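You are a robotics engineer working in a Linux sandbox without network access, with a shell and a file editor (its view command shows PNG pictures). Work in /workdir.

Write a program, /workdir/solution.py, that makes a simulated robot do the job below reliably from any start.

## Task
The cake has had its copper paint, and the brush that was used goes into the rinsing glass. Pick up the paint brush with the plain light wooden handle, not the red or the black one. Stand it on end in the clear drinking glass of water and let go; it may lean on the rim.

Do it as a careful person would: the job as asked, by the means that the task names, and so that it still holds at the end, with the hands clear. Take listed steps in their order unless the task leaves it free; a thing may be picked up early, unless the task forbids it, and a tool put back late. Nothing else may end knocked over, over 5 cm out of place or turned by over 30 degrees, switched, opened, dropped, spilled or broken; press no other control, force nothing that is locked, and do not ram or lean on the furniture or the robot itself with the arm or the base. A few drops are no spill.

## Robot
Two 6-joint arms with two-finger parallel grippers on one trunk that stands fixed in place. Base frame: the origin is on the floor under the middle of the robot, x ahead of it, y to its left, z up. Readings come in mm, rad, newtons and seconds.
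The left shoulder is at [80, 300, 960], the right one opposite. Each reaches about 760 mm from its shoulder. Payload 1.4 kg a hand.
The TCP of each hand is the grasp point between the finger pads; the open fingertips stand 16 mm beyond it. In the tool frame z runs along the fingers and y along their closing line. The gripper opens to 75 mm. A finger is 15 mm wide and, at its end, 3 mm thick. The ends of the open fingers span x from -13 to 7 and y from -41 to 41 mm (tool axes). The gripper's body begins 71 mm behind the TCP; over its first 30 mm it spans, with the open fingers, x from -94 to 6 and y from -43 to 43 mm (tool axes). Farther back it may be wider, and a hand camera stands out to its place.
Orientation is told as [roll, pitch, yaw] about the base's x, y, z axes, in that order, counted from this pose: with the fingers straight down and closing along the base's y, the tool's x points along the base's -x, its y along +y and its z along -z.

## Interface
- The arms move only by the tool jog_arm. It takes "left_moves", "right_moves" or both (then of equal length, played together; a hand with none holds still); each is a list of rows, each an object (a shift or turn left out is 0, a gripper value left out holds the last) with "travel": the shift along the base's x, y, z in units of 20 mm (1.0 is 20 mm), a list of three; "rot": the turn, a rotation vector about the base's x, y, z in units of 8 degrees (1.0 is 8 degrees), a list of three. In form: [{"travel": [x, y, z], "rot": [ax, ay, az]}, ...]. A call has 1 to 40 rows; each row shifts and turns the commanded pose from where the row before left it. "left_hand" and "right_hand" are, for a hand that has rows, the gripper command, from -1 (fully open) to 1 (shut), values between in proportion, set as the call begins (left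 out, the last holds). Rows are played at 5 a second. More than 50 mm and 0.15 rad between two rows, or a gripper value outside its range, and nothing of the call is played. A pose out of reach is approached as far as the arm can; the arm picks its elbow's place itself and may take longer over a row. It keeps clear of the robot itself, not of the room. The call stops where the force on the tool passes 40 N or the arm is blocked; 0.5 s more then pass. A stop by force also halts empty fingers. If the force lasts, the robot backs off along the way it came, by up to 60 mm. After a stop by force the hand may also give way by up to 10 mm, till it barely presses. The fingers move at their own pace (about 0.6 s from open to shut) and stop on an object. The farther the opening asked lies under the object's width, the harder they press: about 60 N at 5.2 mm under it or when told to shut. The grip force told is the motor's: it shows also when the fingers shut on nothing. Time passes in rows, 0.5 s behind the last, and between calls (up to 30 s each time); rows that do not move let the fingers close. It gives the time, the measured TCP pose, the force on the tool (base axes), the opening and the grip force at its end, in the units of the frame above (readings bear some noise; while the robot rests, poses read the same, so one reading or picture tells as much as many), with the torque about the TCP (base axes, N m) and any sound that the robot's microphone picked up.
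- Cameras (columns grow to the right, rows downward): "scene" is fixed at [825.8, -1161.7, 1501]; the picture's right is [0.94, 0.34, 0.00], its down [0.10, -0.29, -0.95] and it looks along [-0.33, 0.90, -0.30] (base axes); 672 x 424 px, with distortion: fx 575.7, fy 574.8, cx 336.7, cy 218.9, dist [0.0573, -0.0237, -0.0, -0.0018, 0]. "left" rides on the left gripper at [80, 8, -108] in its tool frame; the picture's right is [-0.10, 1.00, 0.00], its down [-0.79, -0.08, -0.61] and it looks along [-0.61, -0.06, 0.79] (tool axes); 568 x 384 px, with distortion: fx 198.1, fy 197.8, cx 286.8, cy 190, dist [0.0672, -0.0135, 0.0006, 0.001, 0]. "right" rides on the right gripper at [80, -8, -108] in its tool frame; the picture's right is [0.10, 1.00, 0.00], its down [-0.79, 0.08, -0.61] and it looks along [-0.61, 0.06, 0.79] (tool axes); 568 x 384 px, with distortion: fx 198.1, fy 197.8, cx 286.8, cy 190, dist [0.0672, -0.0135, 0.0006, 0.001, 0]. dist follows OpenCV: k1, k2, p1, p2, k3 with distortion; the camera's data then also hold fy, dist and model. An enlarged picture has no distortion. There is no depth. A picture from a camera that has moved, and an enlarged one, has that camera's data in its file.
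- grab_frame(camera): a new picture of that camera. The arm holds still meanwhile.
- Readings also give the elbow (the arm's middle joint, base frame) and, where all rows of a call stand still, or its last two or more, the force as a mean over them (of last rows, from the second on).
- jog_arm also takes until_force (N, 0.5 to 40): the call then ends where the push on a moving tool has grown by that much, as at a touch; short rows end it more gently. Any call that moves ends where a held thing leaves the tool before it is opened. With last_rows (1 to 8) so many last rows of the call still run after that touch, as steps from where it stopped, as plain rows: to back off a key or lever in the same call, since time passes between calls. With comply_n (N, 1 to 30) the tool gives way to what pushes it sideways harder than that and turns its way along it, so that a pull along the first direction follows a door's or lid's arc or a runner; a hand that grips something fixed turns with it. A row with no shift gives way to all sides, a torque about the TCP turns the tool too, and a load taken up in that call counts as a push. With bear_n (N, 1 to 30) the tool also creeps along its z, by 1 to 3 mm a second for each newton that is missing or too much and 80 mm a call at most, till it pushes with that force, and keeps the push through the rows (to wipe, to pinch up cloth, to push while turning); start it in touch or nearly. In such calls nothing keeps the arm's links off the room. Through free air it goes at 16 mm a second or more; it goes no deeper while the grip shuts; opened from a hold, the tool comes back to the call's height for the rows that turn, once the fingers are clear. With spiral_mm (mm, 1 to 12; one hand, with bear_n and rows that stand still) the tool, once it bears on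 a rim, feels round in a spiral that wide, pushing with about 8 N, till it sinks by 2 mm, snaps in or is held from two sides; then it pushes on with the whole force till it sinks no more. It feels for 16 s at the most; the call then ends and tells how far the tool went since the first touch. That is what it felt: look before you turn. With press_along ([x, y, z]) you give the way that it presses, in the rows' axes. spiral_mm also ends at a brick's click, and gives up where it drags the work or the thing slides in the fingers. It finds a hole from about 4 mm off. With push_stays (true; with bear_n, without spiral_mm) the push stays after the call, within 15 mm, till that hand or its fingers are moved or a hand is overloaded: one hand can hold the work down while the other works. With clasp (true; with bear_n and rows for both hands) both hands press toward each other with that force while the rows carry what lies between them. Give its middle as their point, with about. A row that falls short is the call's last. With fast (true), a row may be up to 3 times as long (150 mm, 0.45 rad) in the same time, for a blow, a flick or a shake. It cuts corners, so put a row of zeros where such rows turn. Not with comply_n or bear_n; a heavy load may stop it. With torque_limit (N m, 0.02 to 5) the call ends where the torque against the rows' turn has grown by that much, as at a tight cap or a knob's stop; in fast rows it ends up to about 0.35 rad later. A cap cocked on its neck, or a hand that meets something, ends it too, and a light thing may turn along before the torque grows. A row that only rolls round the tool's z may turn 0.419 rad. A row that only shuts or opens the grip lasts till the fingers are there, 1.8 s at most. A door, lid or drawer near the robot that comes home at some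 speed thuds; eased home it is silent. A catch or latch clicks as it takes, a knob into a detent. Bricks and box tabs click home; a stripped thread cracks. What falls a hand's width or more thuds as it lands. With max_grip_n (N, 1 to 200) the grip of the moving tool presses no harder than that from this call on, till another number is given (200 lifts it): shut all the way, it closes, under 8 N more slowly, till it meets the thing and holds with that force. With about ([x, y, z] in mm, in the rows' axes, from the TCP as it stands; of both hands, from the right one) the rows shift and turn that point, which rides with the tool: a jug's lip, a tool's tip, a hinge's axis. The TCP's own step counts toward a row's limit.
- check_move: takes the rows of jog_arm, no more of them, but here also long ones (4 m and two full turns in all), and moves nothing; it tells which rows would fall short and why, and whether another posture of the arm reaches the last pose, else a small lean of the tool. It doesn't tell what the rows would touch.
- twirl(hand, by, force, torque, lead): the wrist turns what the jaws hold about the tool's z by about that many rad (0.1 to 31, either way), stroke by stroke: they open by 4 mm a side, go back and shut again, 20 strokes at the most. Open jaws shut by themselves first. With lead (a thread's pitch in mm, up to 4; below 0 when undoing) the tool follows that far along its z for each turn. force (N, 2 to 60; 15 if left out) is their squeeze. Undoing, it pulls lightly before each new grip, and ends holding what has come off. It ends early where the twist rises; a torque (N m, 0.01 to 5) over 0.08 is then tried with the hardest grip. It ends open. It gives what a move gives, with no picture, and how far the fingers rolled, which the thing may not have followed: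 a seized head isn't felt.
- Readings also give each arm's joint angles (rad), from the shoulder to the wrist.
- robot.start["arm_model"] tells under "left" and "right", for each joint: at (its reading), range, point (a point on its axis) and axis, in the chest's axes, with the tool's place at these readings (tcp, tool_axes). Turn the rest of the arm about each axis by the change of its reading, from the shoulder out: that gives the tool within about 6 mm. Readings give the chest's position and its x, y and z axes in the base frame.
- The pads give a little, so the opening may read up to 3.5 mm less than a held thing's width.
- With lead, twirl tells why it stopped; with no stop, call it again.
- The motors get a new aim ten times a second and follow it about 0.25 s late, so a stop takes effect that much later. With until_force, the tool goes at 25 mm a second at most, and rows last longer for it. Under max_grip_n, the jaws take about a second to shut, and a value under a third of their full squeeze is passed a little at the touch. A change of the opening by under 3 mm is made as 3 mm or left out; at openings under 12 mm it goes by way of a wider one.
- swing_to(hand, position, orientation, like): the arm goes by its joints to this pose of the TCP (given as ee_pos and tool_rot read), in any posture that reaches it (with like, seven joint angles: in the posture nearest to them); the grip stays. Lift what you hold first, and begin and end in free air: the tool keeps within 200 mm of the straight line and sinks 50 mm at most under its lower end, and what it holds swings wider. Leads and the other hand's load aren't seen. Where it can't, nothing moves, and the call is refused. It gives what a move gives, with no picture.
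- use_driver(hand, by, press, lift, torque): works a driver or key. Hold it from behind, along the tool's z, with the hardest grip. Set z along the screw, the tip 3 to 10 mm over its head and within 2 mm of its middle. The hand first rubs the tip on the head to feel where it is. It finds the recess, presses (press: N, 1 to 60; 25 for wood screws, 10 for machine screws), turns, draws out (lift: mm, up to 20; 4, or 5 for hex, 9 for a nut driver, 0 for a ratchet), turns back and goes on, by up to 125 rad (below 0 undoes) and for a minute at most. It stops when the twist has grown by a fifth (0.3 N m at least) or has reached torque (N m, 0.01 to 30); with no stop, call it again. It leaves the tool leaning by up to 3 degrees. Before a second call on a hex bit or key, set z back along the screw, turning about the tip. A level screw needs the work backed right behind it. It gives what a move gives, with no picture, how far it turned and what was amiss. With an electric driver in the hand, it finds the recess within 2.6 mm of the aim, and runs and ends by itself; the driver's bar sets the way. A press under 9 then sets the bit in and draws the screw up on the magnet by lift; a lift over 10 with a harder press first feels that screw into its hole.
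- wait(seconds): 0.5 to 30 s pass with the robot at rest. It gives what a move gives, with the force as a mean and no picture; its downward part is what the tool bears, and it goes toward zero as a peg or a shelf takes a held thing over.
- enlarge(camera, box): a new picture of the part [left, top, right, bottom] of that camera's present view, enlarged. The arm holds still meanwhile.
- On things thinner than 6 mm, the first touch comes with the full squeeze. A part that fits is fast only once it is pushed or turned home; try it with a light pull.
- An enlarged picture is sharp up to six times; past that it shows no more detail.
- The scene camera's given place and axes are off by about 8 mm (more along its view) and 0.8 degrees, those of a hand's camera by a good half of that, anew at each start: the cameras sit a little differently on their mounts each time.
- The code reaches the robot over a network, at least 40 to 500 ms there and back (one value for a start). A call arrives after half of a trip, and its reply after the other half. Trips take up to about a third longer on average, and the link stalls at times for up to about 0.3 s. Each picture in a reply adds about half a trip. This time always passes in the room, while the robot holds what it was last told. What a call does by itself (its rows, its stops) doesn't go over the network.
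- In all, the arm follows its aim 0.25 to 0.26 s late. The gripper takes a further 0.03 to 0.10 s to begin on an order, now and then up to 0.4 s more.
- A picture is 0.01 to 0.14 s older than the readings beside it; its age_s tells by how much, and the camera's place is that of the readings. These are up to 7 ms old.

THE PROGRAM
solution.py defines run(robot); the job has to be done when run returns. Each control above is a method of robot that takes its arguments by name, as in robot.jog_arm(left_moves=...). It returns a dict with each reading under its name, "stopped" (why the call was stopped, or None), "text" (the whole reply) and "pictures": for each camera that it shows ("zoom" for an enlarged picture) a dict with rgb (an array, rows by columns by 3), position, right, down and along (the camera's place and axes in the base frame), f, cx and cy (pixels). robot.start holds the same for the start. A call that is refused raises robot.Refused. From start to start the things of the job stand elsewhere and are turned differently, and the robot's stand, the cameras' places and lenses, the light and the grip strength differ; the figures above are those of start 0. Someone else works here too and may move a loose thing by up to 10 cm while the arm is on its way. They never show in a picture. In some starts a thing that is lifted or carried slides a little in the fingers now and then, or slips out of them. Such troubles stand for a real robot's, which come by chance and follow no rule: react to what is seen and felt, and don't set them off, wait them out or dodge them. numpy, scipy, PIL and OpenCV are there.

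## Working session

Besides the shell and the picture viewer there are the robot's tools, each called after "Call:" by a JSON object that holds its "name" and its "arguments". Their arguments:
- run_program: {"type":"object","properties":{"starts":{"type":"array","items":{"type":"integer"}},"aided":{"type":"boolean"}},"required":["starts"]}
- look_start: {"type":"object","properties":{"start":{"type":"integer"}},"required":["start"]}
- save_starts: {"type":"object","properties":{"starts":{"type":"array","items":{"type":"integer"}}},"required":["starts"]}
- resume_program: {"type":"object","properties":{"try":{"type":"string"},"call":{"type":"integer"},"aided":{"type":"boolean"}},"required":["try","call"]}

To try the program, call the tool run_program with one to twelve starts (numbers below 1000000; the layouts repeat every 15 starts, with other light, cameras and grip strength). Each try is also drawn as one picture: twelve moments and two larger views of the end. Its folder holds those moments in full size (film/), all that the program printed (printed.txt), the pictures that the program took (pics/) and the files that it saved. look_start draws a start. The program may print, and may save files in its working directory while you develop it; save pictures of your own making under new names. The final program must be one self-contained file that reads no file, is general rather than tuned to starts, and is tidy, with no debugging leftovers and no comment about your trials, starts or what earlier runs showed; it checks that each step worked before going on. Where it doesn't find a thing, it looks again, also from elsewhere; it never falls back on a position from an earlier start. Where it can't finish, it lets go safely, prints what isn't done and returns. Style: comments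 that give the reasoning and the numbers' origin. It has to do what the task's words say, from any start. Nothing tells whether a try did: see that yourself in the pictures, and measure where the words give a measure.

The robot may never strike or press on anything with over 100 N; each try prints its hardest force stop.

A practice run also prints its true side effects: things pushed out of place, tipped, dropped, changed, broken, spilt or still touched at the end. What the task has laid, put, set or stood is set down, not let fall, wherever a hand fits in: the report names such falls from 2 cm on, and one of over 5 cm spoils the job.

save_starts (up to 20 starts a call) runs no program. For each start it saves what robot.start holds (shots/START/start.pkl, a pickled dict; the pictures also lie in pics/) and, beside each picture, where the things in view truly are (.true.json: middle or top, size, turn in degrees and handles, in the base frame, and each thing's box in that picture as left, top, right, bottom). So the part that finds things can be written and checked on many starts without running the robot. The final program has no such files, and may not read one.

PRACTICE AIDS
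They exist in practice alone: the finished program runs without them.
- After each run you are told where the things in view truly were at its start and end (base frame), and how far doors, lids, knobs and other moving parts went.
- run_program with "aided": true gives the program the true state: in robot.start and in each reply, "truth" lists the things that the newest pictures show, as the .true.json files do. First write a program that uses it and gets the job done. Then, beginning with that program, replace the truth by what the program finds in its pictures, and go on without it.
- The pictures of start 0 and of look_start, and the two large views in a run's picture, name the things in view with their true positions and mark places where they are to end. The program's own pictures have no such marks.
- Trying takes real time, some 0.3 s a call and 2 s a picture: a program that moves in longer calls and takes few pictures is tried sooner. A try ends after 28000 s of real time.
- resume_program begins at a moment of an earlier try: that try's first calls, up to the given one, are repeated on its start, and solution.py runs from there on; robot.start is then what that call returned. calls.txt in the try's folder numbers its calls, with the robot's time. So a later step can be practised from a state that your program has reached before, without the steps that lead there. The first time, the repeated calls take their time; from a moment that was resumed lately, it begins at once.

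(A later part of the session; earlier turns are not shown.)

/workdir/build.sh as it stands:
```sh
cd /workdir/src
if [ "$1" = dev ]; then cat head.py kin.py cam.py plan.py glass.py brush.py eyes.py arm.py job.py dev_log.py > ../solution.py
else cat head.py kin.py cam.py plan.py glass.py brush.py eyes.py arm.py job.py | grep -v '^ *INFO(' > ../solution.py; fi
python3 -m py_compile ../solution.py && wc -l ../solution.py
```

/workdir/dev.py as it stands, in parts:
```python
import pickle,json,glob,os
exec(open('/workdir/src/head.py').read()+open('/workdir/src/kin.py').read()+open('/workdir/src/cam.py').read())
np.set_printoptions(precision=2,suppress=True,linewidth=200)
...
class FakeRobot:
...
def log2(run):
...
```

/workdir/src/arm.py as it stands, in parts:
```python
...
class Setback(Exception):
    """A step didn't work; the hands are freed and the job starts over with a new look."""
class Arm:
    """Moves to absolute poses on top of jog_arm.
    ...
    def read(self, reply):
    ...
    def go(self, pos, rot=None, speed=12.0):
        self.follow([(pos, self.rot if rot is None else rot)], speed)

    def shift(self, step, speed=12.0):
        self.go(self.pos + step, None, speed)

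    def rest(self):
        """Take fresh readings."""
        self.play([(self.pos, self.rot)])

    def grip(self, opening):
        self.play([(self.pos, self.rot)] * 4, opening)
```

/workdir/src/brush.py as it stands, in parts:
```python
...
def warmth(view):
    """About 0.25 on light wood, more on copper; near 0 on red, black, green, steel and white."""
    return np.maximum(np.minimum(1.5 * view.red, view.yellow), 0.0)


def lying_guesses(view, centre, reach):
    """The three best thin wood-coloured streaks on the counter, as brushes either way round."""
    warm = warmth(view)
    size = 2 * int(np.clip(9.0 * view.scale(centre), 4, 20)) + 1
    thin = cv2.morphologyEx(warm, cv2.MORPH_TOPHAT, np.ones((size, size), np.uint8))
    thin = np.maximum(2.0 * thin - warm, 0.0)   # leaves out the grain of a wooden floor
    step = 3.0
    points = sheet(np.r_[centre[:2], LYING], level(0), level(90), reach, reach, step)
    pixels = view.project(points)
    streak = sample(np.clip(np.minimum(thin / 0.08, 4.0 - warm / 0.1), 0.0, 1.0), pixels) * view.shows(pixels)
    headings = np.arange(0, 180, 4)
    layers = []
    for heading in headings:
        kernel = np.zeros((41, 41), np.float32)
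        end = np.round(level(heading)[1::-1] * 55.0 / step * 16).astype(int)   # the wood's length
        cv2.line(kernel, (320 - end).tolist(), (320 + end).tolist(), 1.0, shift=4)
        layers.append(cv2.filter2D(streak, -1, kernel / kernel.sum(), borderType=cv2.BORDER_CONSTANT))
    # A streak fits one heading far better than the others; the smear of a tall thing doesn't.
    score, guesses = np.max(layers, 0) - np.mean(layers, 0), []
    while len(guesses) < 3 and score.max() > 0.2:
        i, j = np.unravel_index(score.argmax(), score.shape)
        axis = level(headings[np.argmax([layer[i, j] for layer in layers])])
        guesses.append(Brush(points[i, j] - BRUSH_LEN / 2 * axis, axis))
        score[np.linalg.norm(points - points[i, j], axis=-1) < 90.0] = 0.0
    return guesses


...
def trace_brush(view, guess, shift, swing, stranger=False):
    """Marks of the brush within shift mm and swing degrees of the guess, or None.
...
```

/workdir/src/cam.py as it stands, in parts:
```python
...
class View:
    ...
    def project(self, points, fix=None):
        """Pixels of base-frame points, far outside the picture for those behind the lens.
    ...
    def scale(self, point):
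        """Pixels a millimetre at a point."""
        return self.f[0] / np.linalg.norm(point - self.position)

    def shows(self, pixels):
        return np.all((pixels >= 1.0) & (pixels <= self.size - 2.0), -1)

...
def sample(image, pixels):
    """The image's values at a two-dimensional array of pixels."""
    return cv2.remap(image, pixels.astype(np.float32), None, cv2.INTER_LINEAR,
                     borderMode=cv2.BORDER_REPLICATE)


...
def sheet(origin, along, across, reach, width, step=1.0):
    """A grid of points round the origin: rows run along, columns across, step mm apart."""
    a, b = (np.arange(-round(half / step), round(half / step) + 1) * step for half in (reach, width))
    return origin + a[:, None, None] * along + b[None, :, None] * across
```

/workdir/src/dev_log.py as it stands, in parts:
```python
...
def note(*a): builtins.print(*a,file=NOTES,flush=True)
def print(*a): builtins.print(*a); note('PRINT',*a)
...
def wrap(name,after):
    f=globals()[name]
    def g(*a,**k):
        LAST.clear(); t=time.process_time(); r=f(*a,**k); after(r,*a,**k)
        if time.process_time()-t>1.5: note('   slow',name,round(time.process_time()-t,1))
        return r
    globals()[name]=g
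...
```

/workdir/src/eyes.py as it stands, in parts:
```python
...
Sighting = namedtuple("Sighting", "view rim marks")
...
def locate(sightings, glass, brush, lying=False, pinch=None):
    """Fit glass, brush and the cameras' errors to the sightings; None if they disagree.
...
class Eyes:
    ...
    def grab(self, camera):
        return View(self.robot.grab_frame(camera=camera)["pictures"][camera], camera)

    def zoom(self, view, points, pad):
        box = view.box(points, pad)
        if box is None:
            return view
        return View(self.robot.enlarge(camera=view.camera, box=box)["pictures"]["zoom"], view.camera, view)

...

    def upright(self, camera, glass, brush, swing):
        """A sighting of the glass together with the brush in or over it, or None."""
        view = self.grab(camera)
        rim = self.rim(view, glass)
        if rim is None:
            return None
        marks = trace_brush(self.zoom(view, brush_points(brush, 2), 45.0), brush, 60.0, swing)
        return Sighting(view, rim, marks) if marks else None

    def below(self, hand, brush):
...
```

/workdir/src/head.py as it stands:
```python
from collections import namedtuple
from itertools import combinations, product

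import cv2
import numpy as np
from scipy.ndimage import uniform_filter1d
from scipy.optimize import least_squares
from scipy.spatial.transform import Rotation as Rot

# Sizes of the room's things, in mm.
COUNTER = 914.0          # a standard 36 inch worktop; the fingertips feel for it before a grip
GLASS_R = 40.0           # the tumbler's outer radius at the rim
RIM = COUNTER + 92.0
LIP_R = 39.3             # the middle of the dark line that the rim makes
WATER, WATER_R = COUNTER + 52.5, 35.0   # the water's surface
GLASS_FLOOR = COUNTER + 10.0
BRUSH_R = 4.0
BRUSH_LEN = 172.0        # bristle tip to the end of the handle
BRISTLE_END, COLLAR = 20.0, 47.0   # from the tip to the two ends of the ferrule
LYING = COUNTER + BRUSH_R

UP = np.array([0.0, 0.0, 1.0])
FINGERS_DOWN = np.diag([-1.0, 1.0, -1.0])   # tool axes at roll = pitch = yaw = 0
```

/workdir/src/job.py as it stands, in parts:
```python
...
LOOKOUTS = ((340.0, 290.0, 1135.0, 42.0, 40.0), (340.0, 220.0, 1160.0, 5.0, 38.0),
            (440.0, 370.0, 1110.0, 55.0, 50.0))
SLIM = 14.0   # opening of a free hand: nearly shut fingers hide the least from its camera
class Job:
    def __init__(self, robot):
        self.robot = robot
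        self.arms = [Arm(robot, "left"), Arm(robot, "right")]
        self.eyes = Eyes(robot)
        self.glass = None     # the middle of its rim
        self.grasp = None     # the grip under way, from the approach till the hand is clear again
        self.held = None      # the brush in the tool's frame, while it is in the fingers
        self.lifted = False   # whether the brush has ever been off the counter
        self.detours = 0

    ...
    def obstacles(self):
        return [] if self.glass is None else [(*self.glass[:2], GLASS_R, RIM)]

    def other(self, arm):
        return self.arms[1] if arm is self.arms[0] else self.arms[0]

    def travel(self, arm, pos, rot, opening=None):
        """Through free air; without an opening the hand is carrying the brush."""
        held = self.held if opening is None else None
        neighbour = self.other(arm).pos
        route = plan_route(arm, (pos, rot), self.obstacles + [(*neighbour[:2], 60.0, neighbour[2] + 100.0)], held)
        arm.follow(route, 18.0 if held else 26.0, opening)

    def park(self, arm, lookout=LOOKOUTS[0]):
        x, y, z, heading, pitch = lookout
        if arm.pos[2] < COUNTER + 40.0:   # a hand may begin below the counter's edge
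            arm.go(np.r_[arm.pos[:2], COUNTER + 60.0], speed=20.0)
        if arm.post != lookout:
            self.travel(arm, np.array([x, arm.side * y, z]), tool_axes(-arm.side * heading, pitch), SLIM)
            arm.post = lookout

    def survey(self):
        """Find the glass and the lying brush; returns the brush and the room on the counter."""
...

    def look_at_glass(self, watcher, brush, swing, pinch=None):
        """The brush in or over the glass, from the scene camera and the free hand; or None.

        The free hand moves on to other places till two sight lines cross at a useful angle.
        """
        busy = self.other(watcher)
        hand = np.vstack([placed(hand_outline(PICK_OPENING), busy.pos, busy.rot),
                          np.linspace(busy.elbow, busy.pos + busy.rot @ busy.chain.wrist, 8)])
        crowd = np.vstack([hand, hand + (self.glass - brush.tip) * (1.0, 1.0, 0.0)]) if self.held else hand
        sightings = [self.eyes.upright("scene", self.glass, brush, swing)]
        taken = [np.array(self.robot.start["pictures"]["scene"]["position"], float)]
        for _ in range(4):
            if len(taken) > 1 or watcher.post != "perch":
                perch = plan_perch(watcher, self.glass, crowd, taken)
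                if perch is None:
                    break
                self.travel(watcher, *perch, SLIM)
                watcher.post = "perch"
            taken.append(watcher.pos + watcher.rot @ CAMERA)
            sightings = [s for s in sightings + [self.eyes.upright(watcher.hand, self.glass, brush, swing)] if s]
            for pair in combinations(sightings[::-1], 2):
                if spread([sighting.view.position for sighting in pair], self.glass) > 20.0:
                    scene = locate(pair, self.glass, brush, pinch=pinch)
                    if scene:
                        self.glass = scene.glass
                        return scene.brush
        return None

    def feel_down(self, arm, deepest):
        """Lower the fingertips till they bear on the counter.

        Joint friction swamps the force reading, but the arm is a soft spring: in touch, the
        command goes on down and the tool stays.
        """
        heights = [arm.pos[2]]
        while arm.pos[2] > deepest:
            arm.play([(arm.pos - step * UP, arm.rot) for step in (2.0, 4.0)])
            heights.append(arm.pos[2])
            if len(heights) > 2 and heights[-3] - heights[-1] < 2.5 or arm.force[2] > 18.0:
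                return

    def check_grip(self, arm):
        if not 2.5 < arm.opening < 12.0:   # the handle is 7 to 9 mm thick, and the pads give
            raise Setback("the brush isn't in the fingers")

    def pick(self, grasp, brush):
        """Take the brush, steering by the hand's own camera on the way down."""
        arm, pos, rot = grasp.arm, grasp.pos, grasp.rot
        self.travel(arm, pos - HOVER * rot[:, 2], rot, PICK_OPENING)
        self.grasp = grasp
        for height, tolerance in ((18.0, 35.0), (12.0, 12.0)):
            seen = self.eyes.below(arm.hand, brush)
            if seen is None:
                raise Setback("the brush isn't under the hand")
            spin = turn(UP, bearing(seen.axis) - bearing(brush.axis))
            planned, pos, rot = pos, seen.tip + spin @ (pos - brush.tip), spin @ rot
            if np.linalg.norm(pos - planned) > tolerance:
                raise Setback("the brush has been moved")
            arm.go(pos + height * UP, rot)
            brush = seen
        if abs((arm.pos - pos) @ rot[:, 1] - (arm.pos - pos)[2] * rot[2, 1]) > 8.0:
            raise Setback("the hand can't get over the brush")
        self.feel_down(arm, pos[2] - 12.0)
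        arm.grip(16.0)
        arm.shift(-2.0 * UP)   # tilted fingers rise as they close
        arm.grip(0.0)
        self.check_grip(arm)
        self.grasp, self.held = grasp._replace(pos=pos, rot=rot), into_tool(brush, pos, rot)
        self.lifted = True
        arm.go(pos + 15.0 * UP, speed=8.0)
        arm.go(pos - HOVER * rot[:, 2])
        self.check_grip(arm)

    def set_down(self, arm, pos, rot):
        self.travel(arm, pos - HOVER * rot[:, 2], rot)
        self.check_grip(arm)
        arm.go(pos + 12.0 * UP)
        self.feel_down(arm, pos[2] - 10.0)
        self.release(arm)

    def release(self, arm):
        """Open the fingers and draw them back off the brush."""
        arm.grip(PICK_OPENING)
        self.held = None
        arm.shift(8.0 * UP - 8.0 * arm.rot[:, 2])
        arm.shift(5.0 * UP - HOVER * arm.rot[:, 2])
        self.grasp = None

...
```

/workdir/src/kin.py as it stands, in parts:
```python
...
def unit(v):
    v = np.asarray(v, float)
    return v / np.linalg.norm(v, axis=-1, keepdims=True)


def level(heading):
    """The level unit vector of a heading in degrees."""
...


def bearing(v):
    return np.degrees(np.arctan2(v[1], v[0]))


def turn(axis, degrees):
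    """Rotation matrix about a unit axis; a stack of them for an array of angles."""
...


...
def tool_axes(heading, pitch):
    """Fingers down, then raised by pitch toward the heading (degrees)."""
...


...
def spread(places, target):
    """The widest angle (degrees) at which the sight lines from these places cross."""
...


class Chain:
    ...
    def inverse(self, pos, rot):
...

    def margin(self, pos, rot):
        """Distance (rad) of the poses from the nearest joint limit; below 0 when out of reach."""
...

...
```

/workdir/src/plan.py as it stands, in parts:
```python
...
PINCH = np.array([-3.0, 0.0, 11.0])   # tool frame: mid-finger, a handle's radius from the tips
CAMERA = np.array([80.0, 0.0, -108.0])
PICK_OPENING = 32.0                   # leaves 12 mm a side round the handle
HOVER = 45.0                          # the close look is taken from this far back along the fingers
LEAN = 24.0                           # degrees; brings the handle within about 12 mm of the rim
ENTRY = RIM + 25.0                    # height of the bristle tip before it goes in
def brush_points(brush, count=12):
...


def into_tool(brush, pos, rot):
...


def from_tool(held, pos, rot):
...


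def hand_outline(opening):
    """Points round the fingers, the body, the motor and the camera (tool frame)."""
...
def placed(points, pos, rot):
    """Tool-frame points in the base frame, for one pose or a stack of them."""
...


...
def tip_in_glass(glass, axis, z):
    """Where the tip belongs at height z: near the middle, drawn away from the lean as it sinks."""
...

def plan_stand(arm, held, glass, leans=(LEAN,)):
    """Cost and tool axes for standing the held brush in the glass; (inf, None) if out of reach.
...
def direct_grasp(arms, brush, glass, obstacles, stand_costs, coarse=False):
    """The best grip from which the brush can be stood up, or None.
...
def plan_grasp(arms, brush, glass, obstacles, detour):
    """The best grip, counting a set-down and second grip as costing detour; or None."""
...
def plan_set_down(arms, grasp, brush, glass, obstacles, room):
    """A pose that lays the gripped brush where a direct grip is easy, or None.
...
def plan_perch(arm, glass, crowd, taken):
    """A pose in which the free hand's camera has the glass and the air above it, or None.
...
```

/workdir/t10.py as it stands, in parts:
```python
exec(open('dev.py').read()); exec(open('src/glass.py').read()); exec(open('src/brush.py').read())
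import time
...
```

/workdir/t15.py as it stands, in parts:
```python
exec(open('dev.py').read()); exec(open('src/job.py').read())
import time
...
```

View /workdir/pics/a.png

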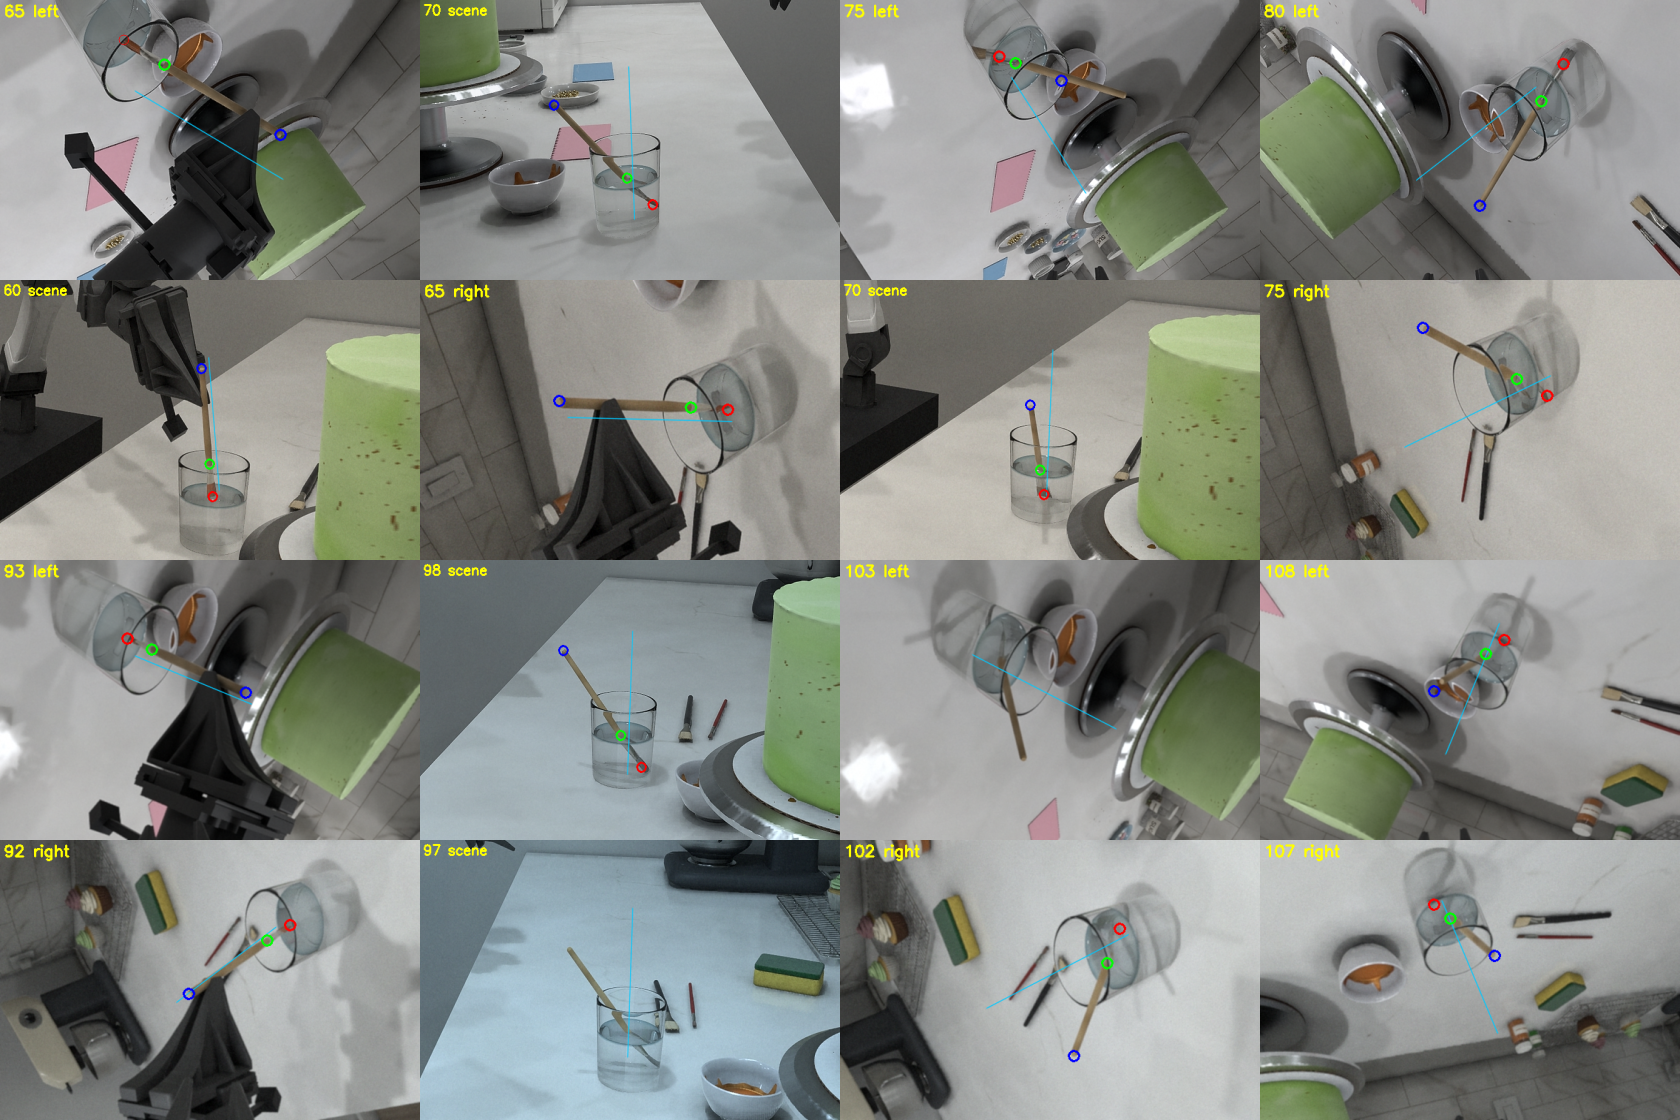

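```bash
cd /workdir && python3 - <<'EOF'
import re
def sub(path, old, new):
    s=open(path).read(); assert s.count(old)==1,(path,old,s.count(old)); open(path,'w').write(s.replace(old,new))

sub('src/brush.py','''def lying_guesses(view, centre, reach):
    """The three best thin wood-coloured streaks on the counter, as brushes either way round."""
    warm = warmth(view)
    size = 2 * int(np.clip(9.0 * view.scale(centre), 4, 20)) + 1
    thin = cv2.morphologyEx(warm, cv2.MORPH_TOPHAT, np.ones((size, size), np.uint8))
    thin = np.maximum(2.0 * thin - warm, 0.0)   # leaves out the grain of a wooden floor
    step = 3.0
    points = sheet(np.r_[centre[:2], LYING], level(0), level(90), reach, reach, step)
    pixels = view.project(points)
    streak = sample(np.clip(np.minimum(thin / 0.08, 4.0 - warm / 0.1), 0.0, 1.0), pixels) * view.shows(pixels)
''','''def streaks(view, centre):
    """A picture that is 1 on what is wood-coloured and as thin as a handle would be at centre."""
    warm = warmth(view)
    size = 2 * int(np.clip(9.0 * view.scale(centre), 4, 30)) + 1
    thin = cv2.morphologyEx(warm, cv2.MORPH_TOPHAT, np.ones((size, size), np.uint8))
    thin = 2.0 * thin - warm   # leaves out the grain of a wooden floor
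    return np.clip(np.minimum(thin / 0.08, 4.0 - warm / 0.1), 0.0, 1.0)


def lying_guesses(view, centre, reach):
    """The three best streaks on the counter, as brushes either way round."""
    step = 3.0
    points = sheet(np.r_[centre[:2], LYING], level(0), level(90), reach, reach, step)
    pixels = view.project(points)
    streak = sample(streaks(view, centre), pixels) * view.shows(pixels)
''')
open('src/brush.py','a').write('''

def stance_fits(view, rim):
    """For each way that the brush can stand in the glass, the part of its dry handle that shows.

    The tip is anywhere on the glass's floor and the handle leans on the rim. What is under
    water is bent by it and is left out.
    """
    spin = turn(UP, np.arange(0.0, 360.0, 5.0))[:, None]
    feet = np.array([(x, y, GLASS_FLOOR - RIM) for x in (-30, -20, -10, 0) for y in (-20, -10, 0, 10, 20)])
    axes = unit((GLASS_R - BRUSH_R, 0.0, 0.0) - feet)
    handles = feet[:, None] + np.linspace(70.0, BRUSH_LEN - 4.0, 25)[:, None] * axes[:, None]
    pixels = view.project(rim + (handles @ spin).reshape(-1, 25, 3))
    size = 2 * int(3.0 * view.scale(rim)) + 1   # allows for the camera's roll
    return (sample(cv2.dilate(streaks(view, rim), np.ones((size, size), np.uint8)), pixels)
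            * view.shows(pixels)).mean(1)
''')

sub('src/eyes.py','''    def upright(self, camera, glass, brush, swing):
        """A sighting of the glass together with the brush in or over it, or None."""
        view = self.grab(camera)
        rim = self.rim(view, glass)
        if rim is None:
            return None
        marks = trace_brush(self.zoom(view, brush_points(brush, 2), 45.0), brush, 60.0, swing)
        return Sighting(view, rim, marks) if marks else None
''','''    def carried(self, view, glass, brush):
        """A sighting of the glass together with the held brush, or None."""
        rim = self.rim(view, glass)
        if rim is None:
            return None
        marks = trace_brush(self.zoom(view, brush_points(brush, 2), 45.0), brush, 60.0, 32.0)
        return Sighting(view, rim, marks) if marks else None

    def stances(self, view, glass):
        """How well this camera sees the brush in each stance in the glass, or None."""
        rim = self.rim(view, glass)
        if rim is None:
            return None
        # One camera gives the rim's direction well, but not its distance.
        rim = view.position + unit(rim - view.position) * np.linalg.norm(glass - view.position)
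        return stance_fits(self.zoom(view, [rim + 15.0 * UP], 85.0), rim)
''')

s=open('src/job.py').read()
a=s.index('    def look_at_glass('); b=s.index('    def feel_down(')
s=s[:a]+'''    def glances(self, watcher):
        """Views of the glass: the scene camera's, then the free hand's from one perch after another."""
        busy = self.other(watcher)
        crowd = np.vstack([placed(hand_outline(PICK_OPENING), busy.pos, busy.rot),
                           np.linspace(busy.elbow, busy.pos + busy.rot @ busy.chain.wrist, 8)])
        if self.held:   # that hand is going to move on, till the tip is over the glass
            tip = from_tool(self.held, busy.pos, busy.rot).tip
            crowd = np.vstack([crowd, crowd + (self.glass - tip) * (1.0, 1.0, 0.0)])
        taken = []
        for camera in ["scene"] + 4 * [watcher.hand]:
            if camera != "scene" and (len(taken) > 1 or watcher.post != "perch"):
                perch = plan_perch(watcher, self.glass, crowd, taken)
                if perch is None:
                    return
                self.travel(watcher, *perch, SLIM)
                watcher.post = "perch"
            view = self.eyes.grab(camera)
            taken.append(view.position)
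            yield view

    def crossings(self, watcher, see):
        """Pairs of what see(view) finds at the glass, from sight lines that cross at a useful angle."""
        earlier = []
        for view in self.glances(watcher):
            found = see(view)
            if found is not None:
                yield from ((found, old) for place, old in earlier
                            if spread([view.position, place], self.glass) > 20.0)
                earlier.insert(0, (view.position, found))

'''+s[b:]
a=s.index('    def release(')
s=s[:a]+'''    def release(self, arm, back=HOVER):
        """Open the fingers and draw them back off the brush."""
        arm.grip(PICK_OPENING)
        self.held = None
        arm.shift(8.0 * UP - 8.0 * arm.rot[:, 2])
        arm.shift(0.2 * back * UP - back * arm.rot[:, 2])
        self.grasp = None

    def measure_grip(self, arm):
        """See how the brush sits in the fingers now, and where the glass is against it."""
        self.check_grip(arm)
        brush = from_tool(self.held, arm.pos, arm.rot)
        for pair in self.crossings(self.other(arm), lambda view: self.eyes.carried(view, self.glass, brush)):
            scene = locate(pair, self.glass, brush, pinch=arm.pos + arm.rot @ PINCH)
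            if scene:
                self.glass, self.held = scene.glass, into_tool(scene.brush, arm.pos, arm.rot)
                arm.rest()
                self.check_grip(arm)
                return scene.brush
        raise Setback("can't see the held brush together with the glass")

    def stand(self, arm):
        """Carry the brush to the glass and lower it in, bristles first, looking at each stage."""
        def attitude():
            rot = plan_stand(arm, self.held, self.glass, (LEAN, LEAN - 9.0, LEAN - 18.0))[1]
            if rot is None:
                raise Setback("the glass is out of reach with the brush held like this")
            return rot

        def lead(z, rot, speed=12.0):
            """Bring the tip to its place at height z."""
            arm.go(tip_in_glass(self.glass, rot @ self.held.axis, z) - rot @ self.held.tip, rot, speed)

        # The first look is taken well short of the glass, since the brush may have turned in the grip.
        rot = attitude()
        short = np.r_[self.glass[:2], ENTRY + 30.0] - 100.0 * level(bearing(self.glass - arm.chain.base))
        self.travel(arm, short - rot @ self.held.tip, rot)
        self.measure_grip(arm)
        self.at_glass = True
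        for _ in range(4):
            lead(ENTRY, attitude())
            brush = self.measure_grip(arm)
            if off_middle(brush, self.glass) > 22.0 or brush.axis[2] < 0.8:
                continue
            lead(RIM - 25.0, arm.rot)
            brush = self.measure_grip(arm)
            if off_middle(brush, self.glass) < 30.0 and brush.axis[2] > 0.8:
                lead(GLASS_FLOOR + 2.0, arm.rot, speed=8.0)
                self.check_grip(arm)
                self.release(arm, 70.0)   # the handle's end may tip over toward the hand
                return
            arm.shift((ENTRY - brush.tip[2]) * UP)
        raise Setback("the brush won't line up with the glass")

    def standing(self):
        """Whether two cameras see the brush in the same stance in the glass, with the hands off it."""
        watcher = max(self.arms, key=lambda arm: arm.post == "perch")
        self.park(self.other(watcher))
        pairs = self.crossings(watcher, lambda view: self.eyes.stances(view, self.glass))
        return any(np.minimum(*pair).max() > 0.7 for pair in pairs)

    def attempt(self):
        """One grip: stand the brush in the glass, or lay it where that becomes possible."""
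        brush, room = self.survey()
        self.at_glass = False
        grasp = plan_grasp(self.arms, brush, self.glass, self.obstacles, 4.0 + 4.0 * self.detours)
        if grasp and not grasp.direct:
            pose = plan_set_down(self.arms, grasp, brush, self.glass, self.obstacles, room)
            if pose:
                self.pick(grasp, brush)
                self.set_down(grasp.arm, *pose)
                self.detours += 1
                return
            grasp = direct_grasp(self.arms, brush, self.glass, self.obstacles, {})
        if grasp is None:
            raise Setback("no grip reaches the brush")
        self.pick(grasp, brush)
        self.stand(grasp.arm)

    def free_hands(self):
        """Lay a brush that is still held back where it was taken, and draw the hand clear."""
        if self.grasp is None:
            return
        arm = self.grasp.arm
        try:
            arm.rest()
            if self.held and 2.5 < arm.opening < 12.0:
                tip = from_tool(self.held, arm.pos, arm.rot).tip
                if np.linalg.norm((tip - self.glass)[:2]) < 2.0 * GLASS_R:
                    arm.shift(max(ENTRY + 15.0 - tip[2], 0.0) * UP)
                self.at_glass = False
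                self.set_down(arm, self.grasp.pos, self.grasp.rot)
        except Setback as trouble:
            print(f"While laying the brush back: {trouble}")
        if self.grasp:
            self.release(arm)

    def run(self):
        """Each round begins with free hands and a look at what the last one has left."""
        for rounds_left in range(10, -1, -1):
            try:
                self.free_hands()
                if self.at_glass and self.standing():
                    return True
                if rounds_left:
                    self.attempt()
            except (Setback, self.robot.Refused) as trouble:
                print(f"Starting over: {trouble}")
        return False


def off_middle(brush, glass):
    """How far the tip is from the glass's axis."""
    return np.linalg.norm((brush.tip - glass)[:2])


def run(robot):
    job = Job(robot)
    done = job.run()
    for arm in job.arms:
        try:
            job.park(arm)
        except (Setback, robot.Refused) as trouble:
            print(f"The {arm.hand} hand isn't drawn back all the way: {trouble}")
    print("The wooden brush stands in the glass." if done else
          "Not done: the wooden brush isn't seen standing in the glass.")
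'''
s=s.replace('''        self.lifted = False   # whether the brush has ever been off the counter
''','''        self.at_glass = False   # whether the brush may be in the glass
''').replace('''        self.lifted = True
''','')
s=s.replace('''        return [] if self.glass is None else [(*self.glass[:2], GLASS_R, RIM)]
''','''        if self.glass is None:
            return []
        # A brush that leans in the glass ends 80 mm from its axis and 60 mm over the rim.
        return [(*self.glass[:2], *((80.0, RIM + 60.0) if self.at_glass else (GLASS_R, RIM)))]
''')
open('src/job.py','w').write(s)
sub('src/head.py','from itertools import combinations, product','from itertools import product')
EOF
cat > t16.py <<'EOF'
exec(open('dev.py').read()); exec(open('src/job.py').read())
r=FakeRobot(20); a=Arm(r,'left')
for L in [(440,370,1110,55,50),(440,370,1110,45,50),(420,370,1130,48,45),(430,380,1140,45,42),(450,380,1150,45,40),(450,380,1120,40,45),(460,400,1150,50,38),(460,400,1140,55,35),(480,380,1140,55,35)]:
    R=tool_axes(-L[3],L[4]); p=np.array(L[:3],float)
    print(L,round(float(a.chain.margin(p,R)),2),a.chain.inverse(p,R),p+R@CAMERA)
for L in LOOKOUTS:
    R=tool_axes(-L[3],L[4]); p=np.array(L[:3],float)
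    print(L,round(float(a.chain.margin(p,R)),2),a.chain.inverse(p,R),p+R@CAMERA)
print(a.chain.low,a.chain.high)
# stance test on run 010
for s in (20,21,22,23):
    L=log2(f'010_start{s}')
    res=[]
    for n,e in enumerate(L):
        if e[0]=='trace' and L[n-1][0]=='enlarge' and L[n-2][0]=='glass':
            v=L[n-1][2]; tr=L[n-1][3]; sc,rim=L[n-2][2][2]
            g=np.r_[tr['rinsing glass']['centre'][:2],RIM]
            rim=v.position+unit(rim-v.position)*np.linalg.norm(g-v.position)
            f=stance_fits(v,rim); res.append((n-1,v.camera,f,tr['wooden paint brush']['centre'][2]))
    for (n,c,f,z),(n0,c0,f0,z0) in zip(res[1:],res):
        print(s,n,c,'z',z,'max %.2f'%f.max(),'pair %.2f'%np.minimum(f,f0).max())
EOF
python3 t16.py
```

```text
(440, 370, 1110, 55, 50) -0.08 [-0.44  0.38  0.94  1.62  0.72 -1.31] [ 363.05  479.89 1118.14]
(440, 370, 1110, 45, 50) 0.19 [-0.42  0.23  1.16  1.35  0.77 -1.04] [ 345.14  464.86 1118.14]
(420, 370, 1130, 48, 45) -0.07 [-0.42  0.29  0.94  1.6   0.83 -1.14] [ 331.05  468.79 1149.8 ]
(430, 380, 1140, 45, 42) -0.17 [-0.41  0.41  0.71  1.7   0.9  -1.08] [ 336.86  473.14 1166.73]
(450, 380, 1150, 45, 40) -9.0 [-0.37   nan   nan   nan  0.94 -1.05] [ 357.58  472.42 1181.31]
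(450, 380, 1120, 40, 45) 0.12 [-0.4   0.31  0.98  1.42  0.89 -0.94] [ 348.17  465.45 1139.8 ]
(460, 400, 1150, 50, 38) -9.0 [-0.4    nan   nan   nan  0.94 -1.2 ] [ 376.74  499.23 1185.85]
(460, 400, 1140, 55, 35) -9.0 [-0.39   nan   nan   nan  0.98 -1.3 ] [ 386.88  504.42 1182.58]
(480, 380, 1140, 55, 35) -9.0 [-0.32   nan   nan   nan  0.99 -1.22] [ 406.88  484.42 1182.58]
(340.0, 290.0, 1135.0, 42.0, 40.0) 0.12 [-0.17 -0.15  1.39  1.42  1.04 -0.77] [ 242.87  377.46 1166.31]
(340.0, 220.0, 1160.0, 5.0, 38.0) 0.19 [ 0.34 -0.14  1.29  1.35  1.72  0.2 ] [ 210.96  231.29 1195.85]
(440.0, 370.0, 1110.0, 55.0, 50.0) -0.08 [-0.44  0.38  0.94  1.62  0.72 -1.31] [ 363.05  479.89 1118.14]
[-2.58 -1.54  0.03 -1.54  0.03 -2.06] [3.02 2.06 3.05 1.54 3.11 2.06]
20 9 right z 918.0 max 0.09 pair 0.00
20 14 left z 918.0 max 0.16 pair 0.02
20 21 scene z 918.0 max 0.08 pair 0.02
20 26 right z 918.0 max 0.00 pair 0.00
20 31 left z 918.0 max 0.26 pair 0.00
20 40 scene z 1148.0 max 0.20 pair 0.15
20 45 left z 1148.0 max 0.16 pair 0.11
20 50 scene z 1112.0 max 0.66 pair 0.16
20 55 left z 1112.0 max 0.80 pair 0.30
20 60 scene z 1060.0 max 0.93 pair 0.39
20 65 left z 1060.0 max 0.96 pair 0.45
20 70 scene z 1002.0 max 1.00 pair 0.95
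20 75 left z 1002.0 max 1.00 pair 0.99
20 80 left z 1002.0 max 1.00 pair 0.99
21 9 right z 918.0 max 0.00 pair 0.00
21 14 left z 918.0 max 0.13 pair 0.00
21 21 scene z 918.0 max 0.31 pair 0.11
21 26 right z 918.0 max 0.02 pair 0.01
21 31 left z 918.0 max 0.00 pair 0.00
21 40 scene z 1148.0 max 0.14 pair 0.00
21 45 right z 1148.0 max 0.28 pair 0.14
21 50 scene z 1132.0 max 0.53 pair 0.18
21 55 right z 1133.0 max 0.61 pair 0.22
21 60 scene z 1055.0 max 0.99 pair 0.34
21 65 right z 1055.0 max 1.00 pair 0.45
21 70 scene z 1002.0 max 1.00 pair 0.44
21 75 right z 1002.0 max 1.00 pair 0.98
22 12 right z 918.0 max 0.00 pair 0.00
22 17 left z 918.0 max 0.22 pair 0.00
22 24 scene z 918.0 max 0.00 pair 0.00
22 32 right z 918.0 max 0.00 pair 0.00
22 37 left z 918.0 max 0.01 pair 0.00
22 46 scene z 918.0 max 0.00 pair 0.00
22 54 right z 918.0 max 0.00 pair 0.00
22 59 left z 918.0 max 0.14 pair 0.00
22 68 scene z 1136.0 max 0.05 pair 0.04
22 73 left z 1136.0 max 0.12 pair 0.01
22 78 scene z 1130.0 max 0.41 pair 0.07
22 83 left z 1130.0 max 0.72 pair 0.29
22 88 scene z 1065.0 max 0.91 pair 0.29
22 93 left z 1065.0 max 0.95 pair 0.45
22 98 scene z 1003.0 max 1.00 pair 0.21
22 103 left z 1003.0 max 1.00 pair 1.00
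22 108 left z 1003.0 max 1.00 pair 0.98
23 9 right z 918.0 max 0.44 pair 0.10
23 14 left z 918.0 max 0.00 pair 0.00
23 23 scene z 918.0 max 0.30 pair 0.00
23 28 right z 918.0 max 0.34 pair 0.10
23 33 right z 918.0 max 0.25 pair 0.18
23 38 right z 918.0 max 0.07 pair 0.07
23 43 scene z 918.0 max 0.09 pair 0.04
23 48 right z 918.0 max 0.49 pair 0.09
23 53 left z 918.0 max 0.00 pair 0.00
23 62 scene z 1130.0 max 0.33 pair 0.00
23 67 right z 1131.0 max 0.43 pair 0.33
23 72 right z 1131.0 max 0.25 pair 0.25
23 77 scene z 1129.0 max 0.62 pair 0.19
23 82 right z 1129.0 max 0.84 pair 0.23
23 87 scene z 1070.0 max 0.95 pair 0.27
23 92 right z 1070.0 max 1.00 pair 0.64
23 97 scene z 1003.0 max 1.00 pair 0.56
23 102 right z 1003.0 max 0.99 pair 0.99
23 107 right z 1003.0 max 1.00 pair 0.86
```

```bash
cd /workdir && sed -i 's/(440.0, 370.0, 1110.0, 55.0, 50.0)/(440.0, 370.0, 1110.0, 45.0, 50.0)/' src/job.py && cat >> src/dev_log.py <<'EOF'
wrap('stance_fits',lambda r,v,*a:note('    STANCE',v.camera,'%.2f'%r.max()))
EOF
sh build.sh dev
```

```text
1230 ../solution.py
```

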